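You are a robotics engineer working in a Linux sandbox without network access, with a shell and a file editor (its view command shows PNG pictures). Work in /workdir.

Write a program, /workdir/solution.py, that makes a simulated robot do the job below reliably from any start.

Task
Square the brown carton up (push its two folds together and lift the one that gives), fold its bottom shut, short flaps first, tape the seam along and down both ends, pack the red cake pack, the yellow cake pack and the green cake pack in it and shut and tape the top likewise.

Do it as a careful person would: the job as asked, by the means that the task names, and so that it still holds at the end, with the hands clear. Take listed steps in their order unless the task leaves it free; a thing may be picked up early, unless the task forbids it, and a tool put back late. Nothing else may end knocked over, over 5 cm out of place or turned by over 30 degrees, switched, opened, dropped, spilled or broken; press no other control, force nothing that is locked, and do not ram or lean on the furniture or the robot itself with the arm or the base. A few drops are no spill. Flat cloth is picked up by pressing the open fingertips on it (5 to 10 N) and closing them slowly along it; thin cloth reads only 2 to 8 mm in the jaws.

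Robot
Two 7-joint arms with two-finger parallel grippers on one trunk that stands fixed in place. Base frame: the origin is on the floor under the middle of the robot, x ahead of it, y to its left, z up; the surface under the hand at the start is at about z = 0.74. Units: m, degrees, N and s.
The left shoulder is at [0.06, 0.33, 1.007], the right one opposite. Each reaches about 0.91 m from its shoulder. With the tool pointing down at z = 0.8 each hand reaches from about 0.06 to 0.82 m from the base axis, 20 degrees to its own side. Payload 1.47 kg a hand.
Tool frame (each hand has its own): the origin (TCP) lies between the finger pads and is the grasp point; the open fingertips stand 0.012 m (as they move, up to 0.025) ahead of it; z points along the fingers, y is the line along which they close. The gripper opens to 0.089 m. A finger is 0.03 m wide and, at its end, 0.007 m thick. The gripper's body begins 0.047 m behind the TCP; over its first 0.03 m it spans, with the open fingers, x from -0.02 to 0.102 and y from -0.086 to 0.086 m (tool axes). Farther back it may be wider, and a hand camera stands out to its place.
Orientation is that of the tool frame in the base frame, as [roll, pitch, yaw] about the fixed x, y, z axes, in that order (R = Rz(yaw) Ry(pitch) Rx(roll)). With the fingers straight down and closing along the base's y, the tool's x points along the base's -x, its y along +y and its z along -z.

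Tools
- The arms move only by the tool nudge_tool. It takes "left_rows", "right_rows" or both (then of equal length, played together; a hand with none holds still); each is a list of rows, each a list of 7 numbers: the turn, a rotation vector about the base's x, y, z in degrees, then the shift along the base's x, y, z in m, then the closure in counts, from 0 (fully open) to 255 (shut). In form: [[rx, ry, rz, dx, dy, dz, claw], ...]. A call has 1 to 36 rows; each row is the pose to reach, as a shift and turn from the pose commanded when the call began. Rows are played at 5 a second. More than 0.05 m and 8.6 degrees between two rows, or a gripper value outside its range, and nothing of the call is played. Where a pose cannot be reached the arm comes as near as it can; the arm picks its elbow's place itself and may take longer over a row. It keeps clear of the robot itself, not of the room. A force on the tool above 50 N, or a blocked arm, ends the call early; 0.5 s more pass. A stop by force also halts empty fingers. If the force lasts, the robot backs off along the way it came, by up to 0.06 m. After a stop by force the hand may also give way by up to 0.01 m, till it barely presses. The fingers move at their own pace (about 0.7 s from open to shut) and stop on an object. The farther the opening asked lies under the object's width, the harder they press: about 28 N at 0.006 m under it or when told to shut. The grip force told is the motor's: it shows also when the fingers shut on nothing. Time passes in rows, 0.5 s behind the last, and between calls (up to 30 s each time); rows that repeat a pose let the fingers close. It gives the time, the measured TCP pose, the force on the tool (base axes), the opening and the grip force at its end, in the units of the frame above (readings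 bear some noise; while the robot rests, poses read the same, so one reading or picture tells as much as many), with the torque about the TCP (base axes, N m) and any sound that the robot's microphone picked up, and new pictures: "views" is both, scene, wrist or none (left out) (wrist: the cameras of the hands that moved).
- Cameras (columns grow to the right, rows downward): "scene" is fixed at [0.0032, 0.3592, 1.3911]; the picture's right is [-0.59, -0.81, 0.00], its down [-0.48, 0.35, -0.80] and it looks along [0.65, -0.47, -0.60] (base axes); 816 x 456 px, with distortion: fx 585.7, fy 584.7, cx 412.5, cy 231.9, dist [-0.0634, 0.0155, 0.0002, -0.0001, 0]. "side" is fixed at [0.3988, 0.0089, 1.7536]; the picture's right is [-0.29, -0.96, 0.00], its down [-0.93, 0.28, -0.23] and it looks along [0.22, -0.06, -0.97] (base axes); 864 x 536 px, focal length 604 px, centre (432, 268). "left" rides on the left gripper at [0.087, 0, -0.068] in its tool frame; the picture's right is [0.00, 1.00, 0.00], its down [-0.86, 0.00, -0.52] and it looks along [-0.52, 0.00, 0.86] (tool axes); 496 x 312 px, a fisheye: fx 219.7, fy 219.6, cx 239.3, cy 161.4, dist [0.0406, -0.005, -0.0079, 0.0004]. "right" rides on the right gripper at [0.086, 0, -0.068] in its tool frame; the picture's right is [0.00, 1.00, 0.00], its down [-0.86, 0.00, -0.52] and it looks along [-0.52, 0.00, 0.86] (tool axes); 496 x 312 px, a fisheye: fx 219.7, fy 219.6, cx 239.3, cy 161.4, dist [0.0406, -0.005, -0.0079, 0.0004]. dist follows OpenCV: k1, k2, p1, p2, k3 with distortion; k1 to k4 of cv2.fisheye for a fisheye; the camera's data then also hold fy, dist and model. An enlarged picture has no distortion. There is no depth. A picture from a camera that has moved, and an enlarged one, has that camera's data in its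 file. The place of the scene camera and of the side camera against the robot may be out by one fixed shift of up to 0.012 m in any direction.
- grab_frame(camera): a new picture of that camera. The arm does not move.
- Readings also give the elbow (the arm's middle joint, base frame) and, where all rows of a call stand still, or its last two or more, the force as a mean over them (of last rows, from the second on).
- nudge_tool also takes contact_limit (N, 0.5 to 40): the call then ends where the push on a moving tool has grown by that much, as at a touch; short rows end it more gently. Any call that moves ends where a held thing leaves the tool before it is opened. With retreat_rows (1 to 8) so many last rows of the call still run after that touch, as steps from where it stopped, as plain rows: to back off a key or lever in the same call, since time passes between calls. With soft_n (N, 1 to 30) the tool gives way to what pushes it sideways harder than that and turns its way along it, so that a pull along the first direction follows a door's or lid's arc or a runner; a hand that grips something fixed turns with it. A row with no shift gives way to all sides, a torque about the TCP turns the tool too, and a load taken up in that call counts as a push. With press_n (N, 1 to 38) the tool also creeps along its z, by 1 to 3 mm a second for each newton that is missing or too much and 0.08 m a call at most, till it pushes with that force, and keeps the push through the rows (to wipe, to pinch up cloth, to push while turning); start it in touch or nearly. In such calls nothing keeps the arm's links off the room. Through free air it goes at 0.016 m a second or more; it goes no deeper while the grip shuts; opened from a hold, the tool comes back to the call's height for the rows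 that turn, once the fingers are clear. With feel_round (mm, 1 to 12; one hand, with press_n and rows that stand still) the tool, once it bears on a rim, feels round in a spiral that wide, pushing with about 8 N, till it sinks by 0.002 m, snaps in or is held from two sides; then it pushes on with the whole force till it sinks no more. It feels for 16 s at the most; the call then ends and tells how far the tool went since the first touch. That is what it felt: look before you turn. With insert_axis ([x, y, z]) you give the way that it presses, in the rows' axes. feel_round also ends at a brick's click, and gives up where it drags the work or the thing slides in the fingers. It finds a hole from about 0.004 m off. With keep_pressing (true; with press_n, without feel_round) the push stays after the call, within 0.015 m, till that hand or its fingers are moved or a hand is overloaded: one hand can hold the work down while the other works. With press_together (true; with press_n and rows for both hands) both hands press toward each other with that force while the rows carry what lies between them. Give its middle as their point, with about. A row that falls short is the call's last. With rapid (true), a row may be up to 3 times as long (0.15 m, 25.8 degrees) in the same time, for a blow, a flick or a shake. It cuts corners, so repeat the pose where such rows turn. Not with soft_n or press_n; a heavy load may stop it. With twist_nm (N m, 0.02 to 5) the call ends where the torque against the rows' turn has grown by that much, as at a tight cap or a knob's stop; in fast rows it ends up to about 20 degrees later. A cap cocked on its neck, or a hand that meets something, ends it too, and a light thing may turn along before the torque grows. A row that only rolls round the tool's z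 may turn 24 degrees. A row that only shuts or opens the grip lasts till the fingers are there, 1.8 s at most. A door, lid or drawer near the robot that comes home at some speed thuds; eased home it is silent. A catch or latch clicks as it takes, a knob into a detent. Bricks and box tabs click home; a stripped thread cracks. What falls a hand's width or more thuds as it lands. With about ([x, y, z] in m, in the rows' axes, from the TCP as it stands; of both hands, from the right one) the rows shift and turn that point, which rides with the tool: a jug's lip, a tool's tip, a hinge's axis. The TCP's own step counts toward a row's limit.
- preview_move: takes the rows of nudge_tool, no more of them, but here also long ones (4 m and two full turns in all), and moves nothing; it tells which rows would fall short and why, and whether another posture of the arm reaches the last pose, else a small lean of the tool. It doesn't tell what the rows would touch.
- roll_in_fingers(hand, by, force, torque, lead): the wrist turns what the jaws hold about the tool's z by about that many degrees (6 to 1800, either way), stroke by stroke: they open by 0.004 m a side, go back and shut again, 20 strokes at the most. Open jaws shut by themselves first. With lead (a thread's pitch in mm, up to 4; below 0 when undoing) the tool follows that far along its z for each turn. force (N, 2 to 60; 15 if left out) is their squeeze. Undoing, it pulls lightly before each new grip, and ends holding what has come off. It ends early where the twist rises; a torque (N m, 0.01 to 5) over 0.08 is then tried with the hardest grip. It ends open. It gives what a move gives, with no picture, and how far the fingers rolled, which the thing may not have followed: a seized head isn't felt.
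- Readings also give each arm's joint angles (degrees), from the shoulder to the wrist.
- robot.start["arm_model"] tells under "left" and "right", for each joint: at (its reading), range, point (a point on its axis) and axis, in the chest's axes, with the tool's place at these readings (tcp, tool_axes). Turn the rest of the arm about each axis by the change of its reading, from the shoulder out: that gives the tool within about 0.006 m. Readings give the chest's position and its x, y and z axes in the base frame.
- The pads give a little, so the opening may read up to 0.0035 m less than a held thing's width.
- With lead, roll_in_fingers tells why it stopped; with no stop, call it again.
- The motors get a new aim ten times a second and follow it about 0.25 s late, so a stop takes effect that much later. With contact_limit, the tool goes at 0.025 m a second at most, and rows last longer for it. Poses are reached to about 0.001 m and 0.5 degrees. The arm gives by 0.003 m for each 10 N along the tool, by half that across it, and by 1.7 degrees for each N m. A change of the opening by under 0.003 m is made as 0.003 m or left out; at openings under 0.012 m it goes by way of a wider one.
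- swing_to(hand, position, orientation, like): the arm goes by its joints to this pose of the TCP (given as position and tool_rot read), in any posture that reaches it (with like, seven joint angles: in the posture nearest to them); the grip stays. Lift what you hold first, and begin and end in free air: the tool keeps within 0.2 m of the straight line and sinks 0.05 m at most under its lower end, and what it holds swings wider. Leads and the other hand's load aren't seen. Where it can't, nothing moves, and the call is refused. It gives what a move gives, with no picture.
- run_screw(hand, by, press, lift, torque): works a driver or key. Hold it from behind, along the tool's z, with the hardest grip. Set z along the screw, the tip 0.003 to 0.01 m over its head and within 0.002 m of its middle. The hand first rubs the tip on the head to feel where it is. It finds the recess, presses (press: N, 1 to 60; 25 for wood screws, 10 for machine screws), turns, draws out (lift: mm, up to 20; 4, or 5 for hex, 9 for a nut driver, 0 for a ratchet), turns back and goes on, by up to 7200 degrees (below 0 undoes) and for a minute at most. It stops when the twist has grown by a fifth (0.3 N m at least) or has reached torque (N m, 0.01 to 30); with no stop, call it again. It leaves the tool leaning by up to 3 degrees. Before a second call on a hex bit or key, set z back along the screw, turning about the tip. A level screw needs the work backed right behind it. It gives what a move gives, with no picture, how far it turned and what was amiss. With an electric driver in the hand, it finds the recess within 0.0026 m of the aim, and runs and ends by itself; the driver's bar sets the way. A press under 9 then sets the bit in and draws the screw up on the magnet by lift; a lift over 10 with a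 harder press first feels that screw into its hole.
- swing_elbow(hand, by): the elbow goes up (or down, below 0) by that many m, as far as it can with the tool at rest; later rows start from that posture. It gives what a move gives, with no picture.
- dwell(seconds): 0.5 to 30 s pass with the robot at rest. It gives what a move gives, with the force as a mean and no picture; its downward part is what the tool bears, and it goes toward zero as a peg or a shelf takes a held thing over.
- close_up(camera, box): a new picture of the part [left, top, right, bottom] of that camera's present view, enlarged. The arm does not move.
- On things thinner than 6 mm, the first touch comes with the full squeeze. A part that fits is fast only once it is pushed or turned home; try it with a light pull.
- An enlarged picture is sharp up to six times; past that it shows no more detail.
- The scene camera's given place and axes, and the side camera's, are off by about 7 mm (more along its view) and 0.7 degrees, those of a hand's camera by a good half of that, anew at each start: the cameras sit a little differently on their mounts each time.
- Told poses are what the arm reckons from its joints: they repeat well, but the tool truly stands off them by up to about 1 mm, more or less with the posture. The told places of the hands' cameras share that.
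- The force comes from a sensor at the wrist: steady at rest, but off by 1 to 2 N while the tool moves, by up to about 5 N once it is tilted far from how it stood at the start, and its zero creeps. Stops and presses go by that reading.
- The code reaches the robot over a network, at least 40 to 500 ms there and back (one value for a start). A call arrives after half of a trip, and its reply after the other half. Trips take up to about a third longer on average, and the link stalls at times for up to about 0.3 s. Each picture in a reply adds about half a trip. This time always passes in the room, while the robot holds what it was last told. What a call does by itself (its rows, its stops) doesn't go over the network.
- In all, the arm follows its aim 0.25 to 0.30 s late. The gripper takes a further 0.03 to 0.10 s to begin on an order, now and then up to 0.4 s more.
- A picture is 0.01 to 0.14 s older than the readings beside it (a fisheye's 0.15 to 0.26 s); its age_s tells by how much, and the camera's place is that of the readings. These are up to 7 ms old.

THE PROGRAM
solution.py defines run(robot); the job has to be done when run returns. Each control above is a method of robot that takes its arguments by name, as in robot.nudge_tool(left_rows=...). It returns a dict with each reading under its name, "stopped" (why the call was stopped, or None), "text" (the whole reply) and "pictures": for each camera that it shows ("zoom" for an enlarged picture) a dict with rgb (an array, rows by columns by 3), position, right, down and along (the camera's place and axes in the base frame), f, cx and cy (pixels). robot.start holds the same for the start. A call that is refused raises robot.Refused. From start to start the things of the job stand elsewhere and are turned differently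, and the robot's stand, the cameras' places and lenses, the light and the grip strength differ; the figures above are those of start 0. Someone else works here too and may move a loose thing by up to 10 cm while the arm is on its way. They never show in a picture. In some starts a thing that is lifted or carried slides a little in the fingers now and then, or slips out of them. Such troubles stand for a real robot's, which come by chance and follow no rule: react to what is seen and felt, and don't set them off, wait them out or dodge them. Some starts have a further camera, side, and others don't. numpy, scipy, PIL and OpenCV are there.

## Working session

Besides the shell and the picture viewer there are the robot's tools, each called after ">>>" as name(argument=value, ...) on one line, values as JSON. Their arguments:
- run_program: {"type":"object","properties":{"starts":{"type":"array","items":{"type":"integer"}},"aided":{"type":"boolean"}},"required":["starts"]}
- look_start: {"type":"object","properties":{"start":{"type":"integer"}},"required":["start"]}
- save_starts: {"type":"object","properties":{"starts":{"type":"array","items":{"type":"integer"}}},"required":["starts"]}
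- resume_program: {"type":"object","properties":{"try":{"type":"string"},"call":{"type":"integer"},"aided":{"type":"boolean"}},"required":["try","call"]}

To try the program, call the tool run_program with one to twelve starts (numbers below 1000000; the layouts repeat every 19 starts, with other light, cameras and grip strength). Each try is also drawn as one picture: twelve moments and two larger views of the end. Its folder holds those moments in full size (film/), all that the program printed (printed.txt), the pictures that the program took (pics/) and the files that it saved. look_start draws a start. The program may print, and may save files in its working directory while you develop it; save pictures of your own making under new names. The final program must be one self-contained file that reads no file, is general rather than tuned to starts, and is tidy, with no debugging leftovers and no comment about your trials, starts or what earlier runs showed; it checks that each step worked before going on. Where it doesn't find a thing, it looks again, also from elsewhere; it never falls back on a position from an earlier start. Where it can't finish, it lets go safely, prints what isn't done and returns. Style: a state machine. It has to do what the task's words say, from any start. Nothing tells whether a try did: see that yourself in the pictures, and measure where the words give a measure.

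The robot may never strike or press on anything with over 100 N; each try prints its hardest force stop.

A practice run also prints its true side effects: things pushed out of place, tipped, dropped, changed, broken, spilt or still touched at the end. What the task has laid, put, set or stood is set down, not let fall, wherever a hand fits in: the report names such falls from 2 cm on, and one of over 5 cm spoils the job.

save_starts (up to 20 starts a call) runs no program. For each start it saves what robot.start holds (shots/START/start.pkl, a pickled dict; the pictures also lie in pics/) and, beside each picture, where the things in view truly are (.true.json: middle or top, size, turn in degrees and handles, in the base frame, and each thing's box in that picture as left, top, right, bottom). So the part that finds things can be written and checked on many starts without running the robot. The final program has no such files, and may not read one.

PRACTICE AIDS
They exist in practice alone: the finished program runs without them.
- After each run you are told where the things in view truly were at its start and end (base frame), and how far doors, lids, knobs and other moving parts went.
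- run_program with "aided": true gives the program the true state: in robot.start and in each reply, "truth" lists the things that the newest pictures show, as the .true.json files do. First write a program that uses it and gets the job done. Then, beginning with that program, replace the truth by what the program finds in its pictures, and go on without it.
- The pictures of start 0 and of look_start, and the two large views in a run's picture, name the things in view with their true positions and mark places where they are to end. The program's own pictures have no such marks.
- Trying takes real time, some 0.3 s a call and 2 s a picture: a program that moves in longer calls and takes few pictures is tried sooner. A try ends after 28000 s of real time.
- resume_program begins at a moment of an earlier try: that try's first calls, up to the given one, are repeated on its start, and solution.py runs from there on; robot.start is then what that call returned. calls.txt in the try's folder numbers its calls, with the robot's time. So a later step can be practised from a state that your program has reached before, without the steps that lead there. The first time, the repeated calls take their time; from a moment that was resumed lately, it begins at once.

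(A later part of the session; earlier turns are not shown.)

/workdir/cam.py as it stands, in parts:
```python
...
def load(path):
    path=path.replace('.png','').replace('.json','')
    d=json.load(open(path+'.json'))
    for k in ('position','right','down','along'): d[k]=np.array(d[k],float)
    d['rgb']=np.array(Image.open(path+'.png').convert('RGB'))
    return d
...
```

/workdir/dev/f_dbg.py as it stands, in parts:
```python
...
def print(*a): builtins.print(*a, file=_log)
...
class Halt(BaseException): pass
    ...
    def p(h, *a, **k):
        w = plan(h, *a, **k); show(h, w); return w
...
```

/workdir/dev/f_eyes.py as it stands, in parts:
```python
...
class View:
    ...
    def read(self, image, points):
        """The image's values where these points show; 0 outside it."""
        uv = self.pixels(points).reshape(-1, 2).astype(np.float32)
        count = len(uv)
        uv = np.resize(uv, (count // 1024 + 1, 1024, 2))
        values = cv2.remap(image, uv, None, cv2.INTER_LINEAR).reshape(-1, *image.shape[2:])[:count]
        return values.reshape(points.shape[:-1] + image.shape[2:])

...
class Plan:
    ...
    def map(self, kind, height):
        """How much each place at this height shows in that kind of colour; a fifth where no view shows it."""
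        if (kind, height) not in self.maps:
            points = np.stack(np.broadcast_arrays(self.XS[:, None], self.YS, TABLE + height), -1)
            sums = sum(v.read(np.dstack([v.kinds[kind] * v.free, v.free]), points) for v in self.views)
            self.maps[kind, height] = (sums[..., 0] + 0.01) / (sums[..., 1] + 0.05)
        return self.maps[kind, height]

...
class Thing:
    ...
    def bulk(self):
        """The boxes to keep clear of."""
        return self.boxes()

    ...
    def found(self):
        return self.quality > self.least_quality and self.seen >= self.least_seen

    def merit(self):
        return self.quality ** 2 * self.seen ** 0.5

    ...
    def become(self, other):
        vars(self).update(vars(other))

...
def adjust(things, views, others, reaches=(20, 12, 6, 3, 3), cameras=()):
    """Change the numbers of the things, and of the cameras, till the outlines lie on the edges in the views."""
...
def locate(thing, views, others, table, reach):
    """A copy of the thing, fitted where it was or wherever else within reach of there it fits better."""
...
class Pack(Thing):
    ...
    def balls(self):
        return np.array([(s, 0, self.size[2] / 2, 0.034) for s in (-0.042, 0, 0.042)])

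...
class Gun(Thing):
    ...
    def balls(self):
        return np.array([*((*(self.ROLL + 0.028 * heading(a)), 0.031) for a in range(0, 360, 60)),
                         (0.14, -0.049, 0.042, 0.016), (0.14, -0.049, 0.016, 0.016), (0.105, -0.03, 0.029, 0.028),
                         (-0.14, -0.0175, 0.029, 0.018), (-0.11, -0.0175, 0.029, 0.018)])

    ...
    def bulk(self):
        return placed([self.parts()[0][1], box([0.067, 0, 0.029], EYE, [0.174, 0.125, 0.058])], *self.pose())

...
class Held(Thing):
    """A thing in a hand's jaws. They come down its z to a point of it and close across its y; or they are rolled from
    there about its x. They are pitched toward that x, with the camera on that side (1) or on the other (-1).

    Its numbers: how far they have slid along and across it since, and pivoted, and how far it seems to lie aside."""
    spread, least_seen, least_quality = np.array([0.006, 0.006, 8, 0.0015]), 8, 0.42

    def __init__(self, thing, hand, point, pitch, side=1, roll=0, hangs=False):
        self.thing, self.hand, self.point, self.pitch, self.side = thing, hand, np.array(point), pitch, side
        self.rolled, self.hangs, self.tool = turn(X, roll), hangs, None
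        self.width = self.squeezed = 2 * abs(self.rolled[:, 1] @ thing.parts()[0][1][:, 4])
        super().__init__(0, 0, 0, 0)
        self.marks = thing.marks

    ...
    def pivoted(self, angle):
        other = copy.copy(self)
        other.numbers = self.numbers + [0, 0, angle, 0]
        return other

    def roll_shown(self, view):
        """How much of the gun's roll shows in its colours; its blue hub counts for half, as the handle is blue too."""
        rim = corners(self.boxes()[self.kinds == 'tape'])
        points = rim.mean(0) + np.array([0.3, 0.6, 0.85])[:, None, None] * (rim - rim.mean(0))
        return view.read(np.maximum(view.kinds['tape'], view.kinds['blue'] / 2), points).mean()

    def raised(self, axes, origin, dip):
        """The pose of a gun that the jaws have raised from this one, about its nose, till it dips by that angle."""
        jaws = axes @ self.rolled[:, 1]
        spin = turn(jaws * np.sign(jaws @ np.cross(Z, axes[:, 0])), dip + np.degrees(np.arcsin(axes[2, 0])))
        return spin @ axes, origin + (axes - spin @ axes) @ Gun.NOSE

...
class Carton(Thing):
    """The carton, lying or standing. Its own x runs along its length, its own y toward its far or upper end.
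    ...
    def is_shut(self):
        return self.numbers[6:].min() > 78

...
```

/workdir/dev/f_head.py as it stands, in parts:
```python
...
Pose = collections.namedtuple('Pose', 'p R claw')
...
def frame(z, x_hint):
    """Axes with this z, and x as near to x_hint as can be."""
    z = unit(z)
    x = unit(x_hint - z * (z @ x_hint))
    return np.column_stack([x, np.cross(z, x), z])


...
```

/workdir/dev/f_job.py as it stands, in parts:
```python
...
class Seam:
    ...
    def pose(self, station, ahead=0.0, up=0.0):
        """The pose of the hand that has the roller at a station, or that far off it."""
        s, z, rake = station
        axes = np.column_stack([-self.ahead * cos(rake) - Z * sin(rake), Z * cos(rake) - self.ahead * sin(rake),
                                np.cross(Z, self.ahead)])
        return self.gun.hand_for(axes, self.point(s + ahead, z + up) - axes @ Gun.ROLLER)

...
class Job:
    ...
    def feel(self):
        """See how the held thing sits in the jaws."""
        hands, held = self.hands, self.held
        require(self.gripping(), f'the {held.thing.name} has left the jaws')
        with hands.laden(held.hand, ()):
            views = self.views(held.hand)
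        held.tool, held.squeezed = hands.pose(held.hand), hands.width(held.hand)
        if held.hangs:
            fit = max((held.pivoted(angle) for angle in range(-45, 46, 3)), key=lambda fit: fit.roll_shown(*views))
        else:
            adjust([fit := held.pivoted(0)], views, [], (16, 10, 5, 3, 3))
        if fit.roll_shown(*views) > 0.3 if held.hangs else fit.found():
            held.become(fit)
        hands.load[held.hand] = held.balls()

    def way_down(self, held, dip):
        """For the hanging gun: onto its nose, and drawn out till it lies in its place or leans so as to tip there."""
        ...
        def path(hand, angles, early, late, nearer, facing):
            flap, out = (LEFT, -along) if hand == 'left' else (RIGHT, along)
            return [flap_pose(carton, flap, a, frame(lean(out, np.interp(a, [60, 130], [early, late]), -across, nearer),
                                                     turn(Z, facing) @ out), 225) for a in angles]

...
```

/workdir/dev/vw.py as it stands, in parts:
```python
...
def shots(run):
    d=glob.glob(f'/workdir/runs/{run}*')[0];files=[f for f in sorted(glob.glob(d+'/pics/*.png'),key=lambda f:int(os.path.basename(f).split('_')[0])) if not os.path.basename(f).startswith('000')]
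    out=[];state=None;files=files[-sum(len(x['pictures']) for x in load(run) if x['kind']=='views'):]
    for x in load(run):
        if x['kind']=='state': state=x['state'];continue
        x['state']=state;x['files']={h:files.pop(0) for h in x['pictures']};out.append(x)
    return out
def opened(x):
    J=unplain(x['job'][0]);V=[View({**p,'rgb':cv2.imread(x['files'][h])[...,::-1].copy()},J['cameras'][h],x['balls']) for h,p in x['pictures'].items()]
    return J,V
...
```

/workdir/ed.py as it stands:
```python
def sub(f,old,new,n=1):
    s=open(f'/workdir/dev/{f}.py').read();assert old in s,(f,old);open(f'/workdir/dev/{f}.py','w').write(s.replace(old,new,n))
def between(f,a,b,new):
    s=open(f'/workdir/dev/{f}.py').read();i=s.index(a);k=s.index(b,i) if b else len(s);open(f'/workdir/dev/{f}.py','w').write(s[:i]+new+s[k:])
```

View /workdir/v/a.png

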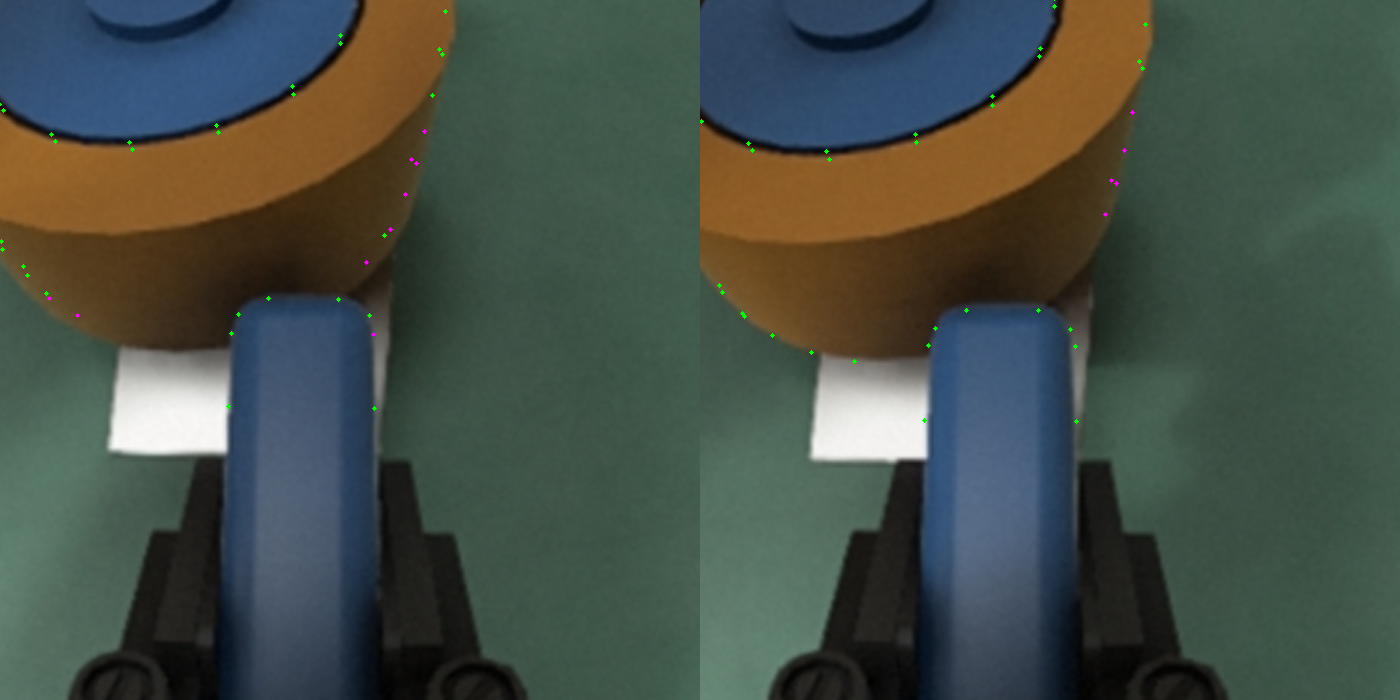

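```bash
cd /workdir && cat > dev/g10.py <<'EOF'
exec(open('/workdir/dev/vw.py').read())
import pickle
def tool_of(p):
    C=np.column_stack([p['right'],p['down'],p['along']]);Ct=frame([-.52,0,.86],np.array([0,1.,0]))
    R=C@Ct.T;return Pose(np.array(p['position'])-R@[.0865,0,-.068],R,255)
if not os.path.exists('/workdir/v/held.pkl'):
    D=[]
    for run in [os.path.basename(d) for d in sorted(glob.glob('/workdir/runs/060_*')+glob.glob('/workdir/runs/057_*'))]:
        for x in shots(run):
            h=x['job'][0]['held']
            if h and h[2]['thing'][1]=='Gun' and not h[2]['hangs'] and list(x['n'])==['right']: x['run']=run;D.append(x)
    pickle.dump(D,open('/workdir/v/held.pkl','wb'))
D=pickle.load(open('/workdir/v/held.pkl','rb'))
def one(h,V,reaches,spread):
    f=h.pivoted(0);f.spread=np.array(spread);adjust([f],V,[],reaches);return f
S0=[.006,.006,8,.0015];S1=[.006,.002,8,.0015];S2=[.005,.001,8,.0015]
variants={'now':lambda h,V:one(h,V,(16,10,5,3,3),S0),'up2':lambda h,V:one(h,V,(16,10,5,3,3),S1),'up1':lambda h,V:one(h,V,(16,10,5,3,3),S2),
 'multi':lambda h,V:max((one(h,V,r,S0) for r in((16,10,5,3,3),(6,4,3,3))),key=lambda f:f.quality),
 'up1+free':lambda h,V:one(one(h,V,(16,10,5),S2),V,(3,3),S0)}
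res={k:[] for k in variants};names=[]
for x in D:
    t=[t for n,t in x['truth'].items() if 'gun' in n]
    if not t: continue
    J,V=opened(x);h=J['held'];h.tool=tool_of(V[0].picture);h.numbers=np.zeros(4);names.append((x['run'][-2:],x['n']['right']))
    for k,f in variants.items():
        g=f(h,V);axes,o=g.pose();tilt=np.degrees(np.arccos(axes[2,2]));c=o+axes@[0,0,.029]
        res[k].append([tilt-t[0]['tilt'],1000*((c-t[0]['centre'])@axes)[2],1000*((c-t[0]['centre'])@axes)[0],g.quality,1000*g.numbers[1],g.numbers[2],t[0]['tilt']])
for k,r in res.items():
    r=np.array(r);s=r[:,6]>60
    print(k,len(r),'tilt err (upright) rms %.1f max %.1f'%(np.sqrt((r[s,0]**2).mean()),np.abs(r[s,0]).max()),'z err mean %.1f sd %.1f max %.1f'%(r[:,1].mean(),r[:,1].std(),np.abs(r[:,1]).max()),'x err %.1f sd %.1f'%(r[:,2].mean(),r[:,2].std()),'q %.2f min %.2f'%(r[:,3].mean(),r[:,3].min()),'up',np.percentile(r[:,4],[0,10,50,90,100]).round(1),'pivot',np.percentile(r[:,5],[0,10,50,90,100]).round(1))
    print('    worst',[(names[i],*r[i,[0,4,5]].round(1).tolist()) for i in np.argsort(-np.abs(r[:,0])*s)[:4]])
EOF
time OMP_NUM_THREADS=1 python3 dev/g10.py
```

```text
now 169 tilt err (upright) rms 2.7 max 6.6 z err mean -0.2 sd 1.1 max 4.6 x err 4.0 sd 1.3 q 0.74 min 0.56 up [-2.6 -0.8  1.2  5.3 18.3] pivot [-5.8 -2.9 -0.3  1.2  6.7]
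    worst [(('62', 404), -6.6, 9.6, -4.8), (('62', 238), -6.5, 8.9, -5.1), (('62', 574), -5.4, 8.0, -4.5), (('72', 683), -5.1, 8.0, -4.2)]
up2 169 tilt err (upright) rms 1.4 max 2.4 z err mean 0.3 sd 1.2 max 11.4 x err 3.5 sd 1.0 q 0.74 min 0.38 up [-1.3 -0.3  0.2  0.8  1.8] pivot [-2.5 -0.8  0.1  1.4 14. ]
    worst [(('67', 273), -2.4, 0.4, -1.1), (('67', 691), -2.2, 0.4, 0.5), (('46', 834), -2.1, 0.3, -0.1), (('47', 755), -2.0, 0.3, -0.6)]
up1 169 tilt err (upright) rms 1.4 max 2.3 z err mean 0.4 sd 1.2 max 11.9 x err 3.5 sd 0.9 q 0.74 min 0.37 up [-0.5 -0.1  0.1  0.2  0.5] pivot [-2.1 -0.9  0.2  1.5 14.7]
    worst [(('67', 273), -2.3, 0.1, -1.0), (('57', 222), -2.1, -0.3, -0.3), (('67', 691), -2.0, 0.1, 0.6), (('51', 289), -2.0, -0.1, -0.9)]
multi 169 tilt err (upright) rms 2.5 max 6.9 z err mean -0.2 sd 1.1 max 4.6 x err 4.0 sd 1.3 q 0.74 min 0.61 up [-2.6 -0.8  1.1  4.8 18.3] pivot [-5.8 -2.6 -0.2  1.2  6.7]
    worst [(('62', 404), -6.9, 10.0, -5.1), (('62', 238), -6.5, 8.9, -5.1), (('74', 647), -5.3, 8.8, -3.0), (('72', 683), -5.1, 8.0, -4.2)]
up1+free 169 tilt err (upright) rms 1.8 max 3.3 z err mean 0.2 sd 1.0 max 5.2 x err 3.6 sd 1.1 q 0.74 min 0.60 up [-2.8 -1.1  0.4  3.2 17.2] pivot [-4.8 -1.5 -0.1  1.4  7.2]
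    worst [(('62', 404), -3.3, 3.6, -1.5), (('47', 755), -3.2, 2.6, -1.8), (('62', 1282), -3.2, 5.6, -1.7), (('62', 238), -3.0, 3.0, -1.6)]/workdir/dev/g10.py:26: RuntimeWarning: invalid value encountered in arccos
  g=f(h,V);axes,o=g.pose();tilt=np.degrees(np.arccos(axes[2,2]));c=o+axes@[0,0,.029]

real	0m52.483s
user	0m52.367s
sys	0m0.120s
```

```bash
cd /workdir && cat > dev/g11.py <<'EOF'
_s=open('/workdir/dev/g10.py').read();exec(_s[:_s.index('variants=')])
P=[]
for run in [os.path.basename(d) for d in sorted(glob.glob('/workdir/runs/060_*')+glob.glob('/workdir/runs/057_*'))]:
    for x in shots(run):
        h=x['job'][0]['held']
        if h and h[2]['thing'][1]=='Pack' and list(x['n'])==[h[2]['hand']]: x['run']=run;P.append(x)
for name,DD in (('gun',D),('pack',P)):
    R=[]
    for x in DD:
        J,V=opened(x);h=J['held'];t=[t for n,t in x['truth'].items() if ('gun' in n if name=='gun' else h.thing.colour in n)]
        if not t: continue
        h.tool=tool_of(V[0].picture);h.numbers=np.zeros(4);row=[int(x['run'][-2:]),list(x['n'].values())[0],t[0]['tilt']]
        for s in (S0,[.006,.0015,8,.0015]):
            g=one(h,V,(16,10,5,3,3),s);axes,o=g.pose();c=o+axes@[0,0,.029 if name=='gun' else .019]
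            row+=[g.quality,1000*g.numbers[1],g.numbers[2],np.degrees(np.arccos(min(1,axes[2,2])))-t[0]['tilt'],1000*np.linalg.norm(c-t[0]['centre'])]
        R.append(row)
    R=np.array(R);d=R[:,3]-R[:,8];np.set_printoptions(precision=2)
    print(name,len(R),'free-tight q',np.percentile(d,[0,10,50,90,97,100]));print(R[np.argsort(-d)[:5]])
    print(' tilt err max free %.1f tight %.1f; place err mean/max free %.1f %.1f tight %.1f %.1f'%(np.abs(R[:,6]).max(),np.abs(R[:,11]).max(),R[:,7].mean(),R[:,7].max(),R[:,12].mean(),R[:,12].max()))
EOF
OMP_NUM_THREADS=1 python3 dev/g11.py
```

```text
gun 169 free-tight q [-0.09 -0.04  0.    0.02  0.03  0.24]
[[ 43.   265.     5.     0.61  18.3    6.71   1.6    5.19   0.37   0.98  14.4    9.31  11.82]
 [ 65.   247.     0.     0.71   5.51  -4.3    4.37   4.76   0.64   0.65  -1.77   1.92   3.21]
 [ 54.   808.     2.     0.91   4.8    3.08  -2.     3.73   0.84   1.14   4.65  -0.52   2.73]
 [ 74.   708.     4.     0.67   1.35   1.26  -0.85   3.56   0.63   0.15   1.8   -0.29   3.1 ]
 [ 43.   229.     2.     0.7    1.47  -0.52  -1.55   3.9    0.66   0.04   0.11  -2.     3.5 ]]
 tilt err max free 6.6 tight 9.3; place err mean/max free 4.5 8.0 tight 4.0 11.8
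pack 74 free-tight q [-0.16 -0.05  0.05  0.18  0.33  0.56]
[[ 72.   506.     0.     0.71   0.71  -2.57   2.63   1.59   0.16  -0.09  -1.86   1.93   3.46]
 [ 43.   555.     1.     0.82   7.41  -4.02   1.29   2.99   0.39   1.15  -6.95  -0.78   4.84]
 [ 72.   582.     0.     0.4    0.99   0.98   1.07   2.55   0.05  -0.13   0.11   0.     3.54]
 [ 71.   426.     0.     0.74   4.65  -1.55   1.87   6.84   0.53   0.17  -1.52   1.84   2.9 ]
 [ 59.   410.     0.     0.74   4.95  -1.37   1.26   5.77   0.53   0.16  -0.77   0.74   1.01]]
 tilt err max free 13.3 tight 19.4; place err mean/max free 3.5 11.3 tight 2.1 8.5
```

```bash
cd /workdir && cat >> ed.py <<'EOF'
def rs(f,old,new):
    """whitespace-insensitive replace"""
    import re
    p=f'/workdir/dev/{f}.py'; s=open(p).read()
    m=list(re.finditer(r'\s+'.join(map(re.escape,old.split())),s)); assert len(m)==1,(f,old,len(m))
    open(p,'w').write(s[:m[0].start()]+new+s[m[0].end():])
EOF
cat > /tmp/e.py <<'EOF'
import sys; sys.path.insert(0,'/workdir')
from ed import *
between('f_job',"        if held.hangs:\n            fit = max((held.pivoted","        hands.load[held.hand] = held.balls()\n\n    def way_down","        held.become(held.as_shown(*views))\n")
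sub('f_eyes',"    def raised(self, axes, origin, dip):",'''    def as_shown(self, view):
        """This hold as the view shows it, if it does. A slide across the jaws looks much like a pivot, and so it
        counts only where it shows plainly."""
        if self.hangs:
            fit = max((self.pivoted(angle) for angle in range(-45, 46, 3)), key=lambda fit: fit.roll_shown(view))
            return fit if fit.roll_shown(view) > 0.3 else self
        firm, slid = self.pivoted(0), self.pivoted(0)
        for fit, across in ((firm, 0.0015), (slid, 0.006)):
            fit.spread = np.array([0.006, across, 8, 0.0015])
            adjust([fit], [view], [], (16, 10, 5, 3, 3))
        fit = slid if slid.quality > firm.quality + 0.15 or not firm.found() else firm
        return fit if fit.found() else self

    def raised(self, axes, origin, dip):''')
sub('f_eyes',"    spread, least_seen, least_quality = np.array([0.006, 0.006, 8, 0.0015]), 8, 0.42","    least_seen, least_quality = 8, 0.42")
EOF
python3 /tmp/e.py
cat > dev/g12.py <<'EOF'
exec(open('/workdir/dev/vw.py').read())
k=int(sys.argv[1])
for run in [os.path.basename(d) for d in sorted(glob.glob('/workdir/runs/060_*')+glob.glob('/workdir/runs/057_*'))][k::2]:
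    out=[]
    for x in shots(run):
        if x['state'] not in ('check_tape','take_gun') or len(x['n'])<2: continue
        J,V=opened(x);c=J['carton'];oth=[b for t in (*J['packs'],J['gun'],J['leaflet']) for b in t.bulk()]
        f=[locate(Carton(True,c.other_end_shut,*c.numbers[:4],fl,(2,g)),V,oth,J['table'],.15) for fl,g in (((90,)*4,2),((87,87,52,52),(2,2,5,5)))]
        out.append('%s %.2f/%.2f %.1f/%.1f%s'%(x['state'][0],f[0].quality,f[1].quality,f[0].merit(),f[1].merit(),'' if (f[0].merit()>f[1].merit())==(x['state'][0]=='c') and (x['state'][0]!='c' or f[0].is_shut()) else ' !!'+str(f[0].numbers[6:].round())+str(f[1].numbers[6:].round())))
    print(run[-2:],' | '.join(out),flush=True)
EOF
export OMP_NUM_THREADS=1; (python3 dev/g12.py 0 > /tmp/a0 &  python3 dev/g12.py 1 > /tmp/a1; wait); cat /tmp/a0 /tmp/a1 | cut -c1-330
```

```text
41 t 0.70/0.81 8.6/11.7 | c 0.85/0.72 12.4/9.8 | t 0.83/0.93 11.6/14.7 | c 0.95/0.76 15.4/10.3
44 t 0.75/0.81 9.8/12.0 | c 0.87/0.74 12.9/10.2 | t 0.81/0.88 11.3/13.6 | c 0.88/0.75 13.0/10.1
46 t 0.74/0.79 9.7/11.4 | t 0.77/0.84 10.6/12.9 | c 0.88/0.81 14.3/13.3 | t 0.83/0.93 11.9/15.2 | c 0.94/0.77 15.0/10.2 | t 0.91/0.76 13.9/9.9 !![90. 90.][53. 52.] | c 0.90/0.77 14.6/10.8
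49 t 0.79/0.88 10.8/14.0 | c 0.89/0.74 13.9/10.3 | t 0.85/0.96 12.3/16.0 | c 0.94/0.76 15.0/10.6
51 t 0.76/0.87 10.5/13.8 | c 0.84/0.73 12.1/10.4 | t 0.84/0.95 12.5/16.1 | c 0.90/0.71 13.9/9.3
54 t 0.75/0.82 9.7/12.2 | c 0.89/0.76 13.6/11.1 | t 0.84/0.96 12.3/16.4 | c 0.95/0.80 15.6/11.4 | t 0.94/0.83 15.9/12.3 !![90. 90.][54. 53.] | c 0.94/0.76 15.2/10.3
57 t 0.78/0.82 10.5/12.1 | c 0.83/0.69 12.1/9.1 | t 0.84/0.96 12.3/16.2 | c 0.90/0.77 13.4/11.4
59 t 0.81/0.87 11.7/13.9 | c 0.89/0.74 14.8/11.2 | t 0.86/0.95 13.3/16.6 | c 0.92/0.73 14.8/10.3
61 t 0.78/0.82 11.0/12.6 | c 0.89/0.73 14.5/11.0 | t 0.84/0.93 12.7/16.1 | c 0.94/0.73 14.8/9.7
65 t 0.78/0.82 10.4/12.1 | c 0.90/0.75 13.8/10.4 | t 0.83/0.94 12.1/16.0 | c 0.91/0.76 14.1/10.9
71 t 0.79/0.83 11.0/12.5 | c 0.89/0.73 14.7/10.8 | t 0.85/0.96 12.7/16.2 | c 0.88/0.74 13.1/10.1
74 t 0.76/0.85 10.0/12.8 | c 0.90/0.76 14.2/11.1 | t 0.83/0.94 11.9/15.3 | c 0.88/0.74 13.6/10.2
43 t 0.81/0.91 11.5/14.9 | t 0.81/0.88 11.7/14.4 | c 0.91/0.77 14.0/11.1 | t 0.85/0.97 12.7/17.1 | c 0.92/0.74 14.8/10.2
45 t 0.75/0.83 9.7/12.3 | c 0.87/0.74 13.0/10.5 | t 0.85/0.94 12.7/15.9 | c 0.89/0.78 13.4/11.2
47 t 0.74/0.84 9.4/12.7 | c 0.86/0.70 12.7/9.2 | t 0.84/0.96 12.4/16.6 | c 0.94/0.80 15.4/11.2 | t 0.93/0.79 15.5/11.0 !![90. 90.][52. 52.] | c 0.95/0.79 15.5/11.0 | t 0.93/0.78 15.5/11.0 !![90. 90.][52. 52.] | c 0.94/0.75 14.3/9.8
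50 t 0.81/0.86 11.3/13.1 | c 0.89/0.76 13.2/10.9 | t 0.85/0.96 12.6/16.2 | c 0.91/0.77 14.7/10.8
52 t 0.76/0.81 10.1/11.8 | c 0.78/0.66 10.7/8.4 | t 0.84/0.94 12.2/15.7
56 t 0.84/0.90 12.2/14.7 | c 0.83/0.79 12.0/12.2 !![90. 90.][38. 53.] | t 0.85/0.96 12.5/16.3 | c 0.93/0.77 14.8/10.9
58 t 0.76/0.85 10.1/12.9 | c 0.88/0.73 13.4/10.0 | t 0.82/0.92 11.7/14.9 | c 0.96/0.75 15.5/10.1
60 t 0.74/0.85 10.1/13.7 | c 0.85/0.73 13.8/11.5 | t 0.84/0.93 12.5/15.5 | c 0.90/0.76 14.0/10.7
62 t 0.80/0.88 11.1/13.9 | t 0.83/0.91 12.3/15.2 | c 0.90/0.75 14.1/10.9 | c 0.90/0.82 13.1/11.8 | c 0.89/0.76 13.5/10.5 | t 0.91/0.81 15.2/12.7 !![90. 90.][53. 53.] | c 0.93/0.71 14.7/9.5 | c 0.92/0.78 13.4/10.5 | c 0.90/0.76 13.7/11.1 | t 0.91/0.82 15.3/12.8 !![90. 90.][54. 53.] | t 0.92/0.84 16.8/14.5 !![89. 90.][55. 53.] | c
67 t 0.80/0.87 11.2/13.6 | c 0.93/0.77 16.3/12.2 | t 0.83/0.95 11.7/15.7 | c 0.90/0.76 13.5/10.7
72 t 0.79/0.88 10.8/14.1 | c 0.86/0.74 13.0/10.2 | t 0.84/0.94 12.3/15.6 | c 0.94/0.80 14.5/12.3
75 t 0.82/0.90 12.0/14.8 | c 0.86/0.72 13.6/10.4 | c 0.86/0.74 12.6/10.3 | t 0.84/0.95 12.2/16.0 | c 0.83/0.74 11.2/10.1
```

```bash
cd /workdir && wc -l dev/f_*.py && grep -n "def tape_shown" -A75 dev/f_job.py
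```

```text
   110 dev/f_arm.py
   140 dev/f_dbg.py
   603 dev/f_eyes.py
   349 dev/f_hands.py
   146 dev/f_head.py
  1129 dev/f_job.py
  2477 total
930:    def tape_shown(self, views):
931-        """Whether tape shows at points along the seam and down the end walls, in views from the left and the right."""
932-        carton = self.carton
933-        sighting = self.sight(views, carton)
934-        require(sighting.found() and sighting.is_shut(), 'the carton is not seen shut')
935-        carton.become(sighting)
936-        (along, across), top = carton.level_axes(), carton.middle() + (LONG_HINGE + BOARD / 2) * Z
937-        seam, wall = top + np.outer(np.linspace(-0.096, 0.096, 12), along), top - np.outer((0.016, 0.028, 0.04), Z)
938-        return np.concatenate([np.any([view.shows_tape(seam, across) for view in views], axis=0),
939-                               *(view.shows_tape(wall + (LENGTH / 2 + BOARD) * out, across)
940-                                 for view, out in zip(views, (-along, along)))])
941-
942-    def check_tape(self):
943-        """The flaps must lie flat, with tape all along the seam and down both end walls; else another strip follows."""
944-        carton, along, taped = self.carton, self.carton.level_axes()[0], np.zeros(18, bool)
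945-        for aside, tilts in (((-10, 0, 15), (25, 35)), ((-25, 25), (30, 40)), ((-15, 0, 20, 40), (20, 30))):
946-            with contextlib.suppress(NoWay):
947-                self.watch(tilts=tilts, left=(carton.middle() - 0.03 * along, bearing(-along) + np.array(aside)),
948-                           right=(carton.middle() + 0.03 * along, -bearing(along) + np.array(aside)))
949-                taped |= self.tape_shown(self.views(*HANDS))
950-            if taped.all():
951-                break
952-        if not taped.all() and self.count['strips', carton.other_end_shut] < 3:
953-            return 'straighten' if self.astray() else 'take_gun'
954-        if not taped.all():
955-            print('Not done: the tape is not seen to stick all along its way')
956-        self.ends_taped = 1 + carton.other_end_shut
957-        return 'done' if carton.other_end_shut else 'turn_over'
958-
959-    # ------------------------------------------------------------------------------------------ packing
960-
961-    def spread_flaps(self):
962-        """Bend both long flaps outward, so that the hand and its camera fit in between them."""
963-        hands, carton = self.hands, self.carton
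964-        self.look(carton)
965-        if self.astray():
966-            return 'straighten'
967-        if carton.numbers[6:].max() < -15 or self.count['spreads'] >= 3:
968-            return 'check_packs'
969-        self.count['spreads'] += 1
970-        along, across = carton.level_axes()
971-
972-        def plans(hand, flap, out, side):
973-            begin, aside = carton.numbers[4 + flap], 0.012 * side @ along
974-            angles = np.linspace(begin + 12, -45 - 8 * self.count['spreads'], 7)
975-
976-            def make(early, late, sideways, facing):
977-                leans = [lean(out, np.interp(a, [-55, 10], [late, early]), side, sideways) for a in angles]
978-                poses = [flap_pose(carton, flap, a, frame(z, turn(Z, facing) @ out), 255, -1, aside, 0.05)
979-                         for a, z in zip(angles, leans)]
980-                return [shifted(poses[0], 0.07 * Z), *poses]
981-
982-            options = itertools.product((-8, 0), (0, 15), (15, 25, 35), (0, -45, 45, -90, 90))
983-            return hands.plans(hand, options, make, self.room(carton),
984-                               [carton.folded(0, min(a, begin), min(a, begin)) for a in (begin, *angles)])
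985-
986-        ways = hands.pair(plans('left', NEAR, -across, -along), plans('right', FAR, across, along))
987-        self.approach(**ways)
988-        self.confirm(carton, *HANDS)
989-        hands.move(0.06, **{h: ways[h].poses[1:] for h in HANDS})
990-        hands.wait(2)
991-        hands.move(0.06, **{h: [shifted(hands.aim[h], 0.08 * Z)] for h in HANDS})
992-        self.expect((*carton.numbers[4:6], -24, -24), (4, 4, 12, 12))
993-        return 'spread_flaps'
994-
995-    def contents(self):
996-        return [pack for pack in self.packs if pack.colour in self.packed]
997-
998-    def note_pack(self, pack):
999-        """Note whether a pack lies in the carton, and where."""
1000-        along, across = (axis @ (pack.middle() - self.carton.middle()) for axis in self.carton.level_axes())
1001-        self.packed.pop(pack.colour, None)
1002-        if abs(along) < LENGTH / 2 and abs(across) < WIDTH / 2:
1003-            self.packed[pack.colour] = along
1004-        pack.floor = 2 * BOARD * (pack.colour in self.packed)
1005-
```

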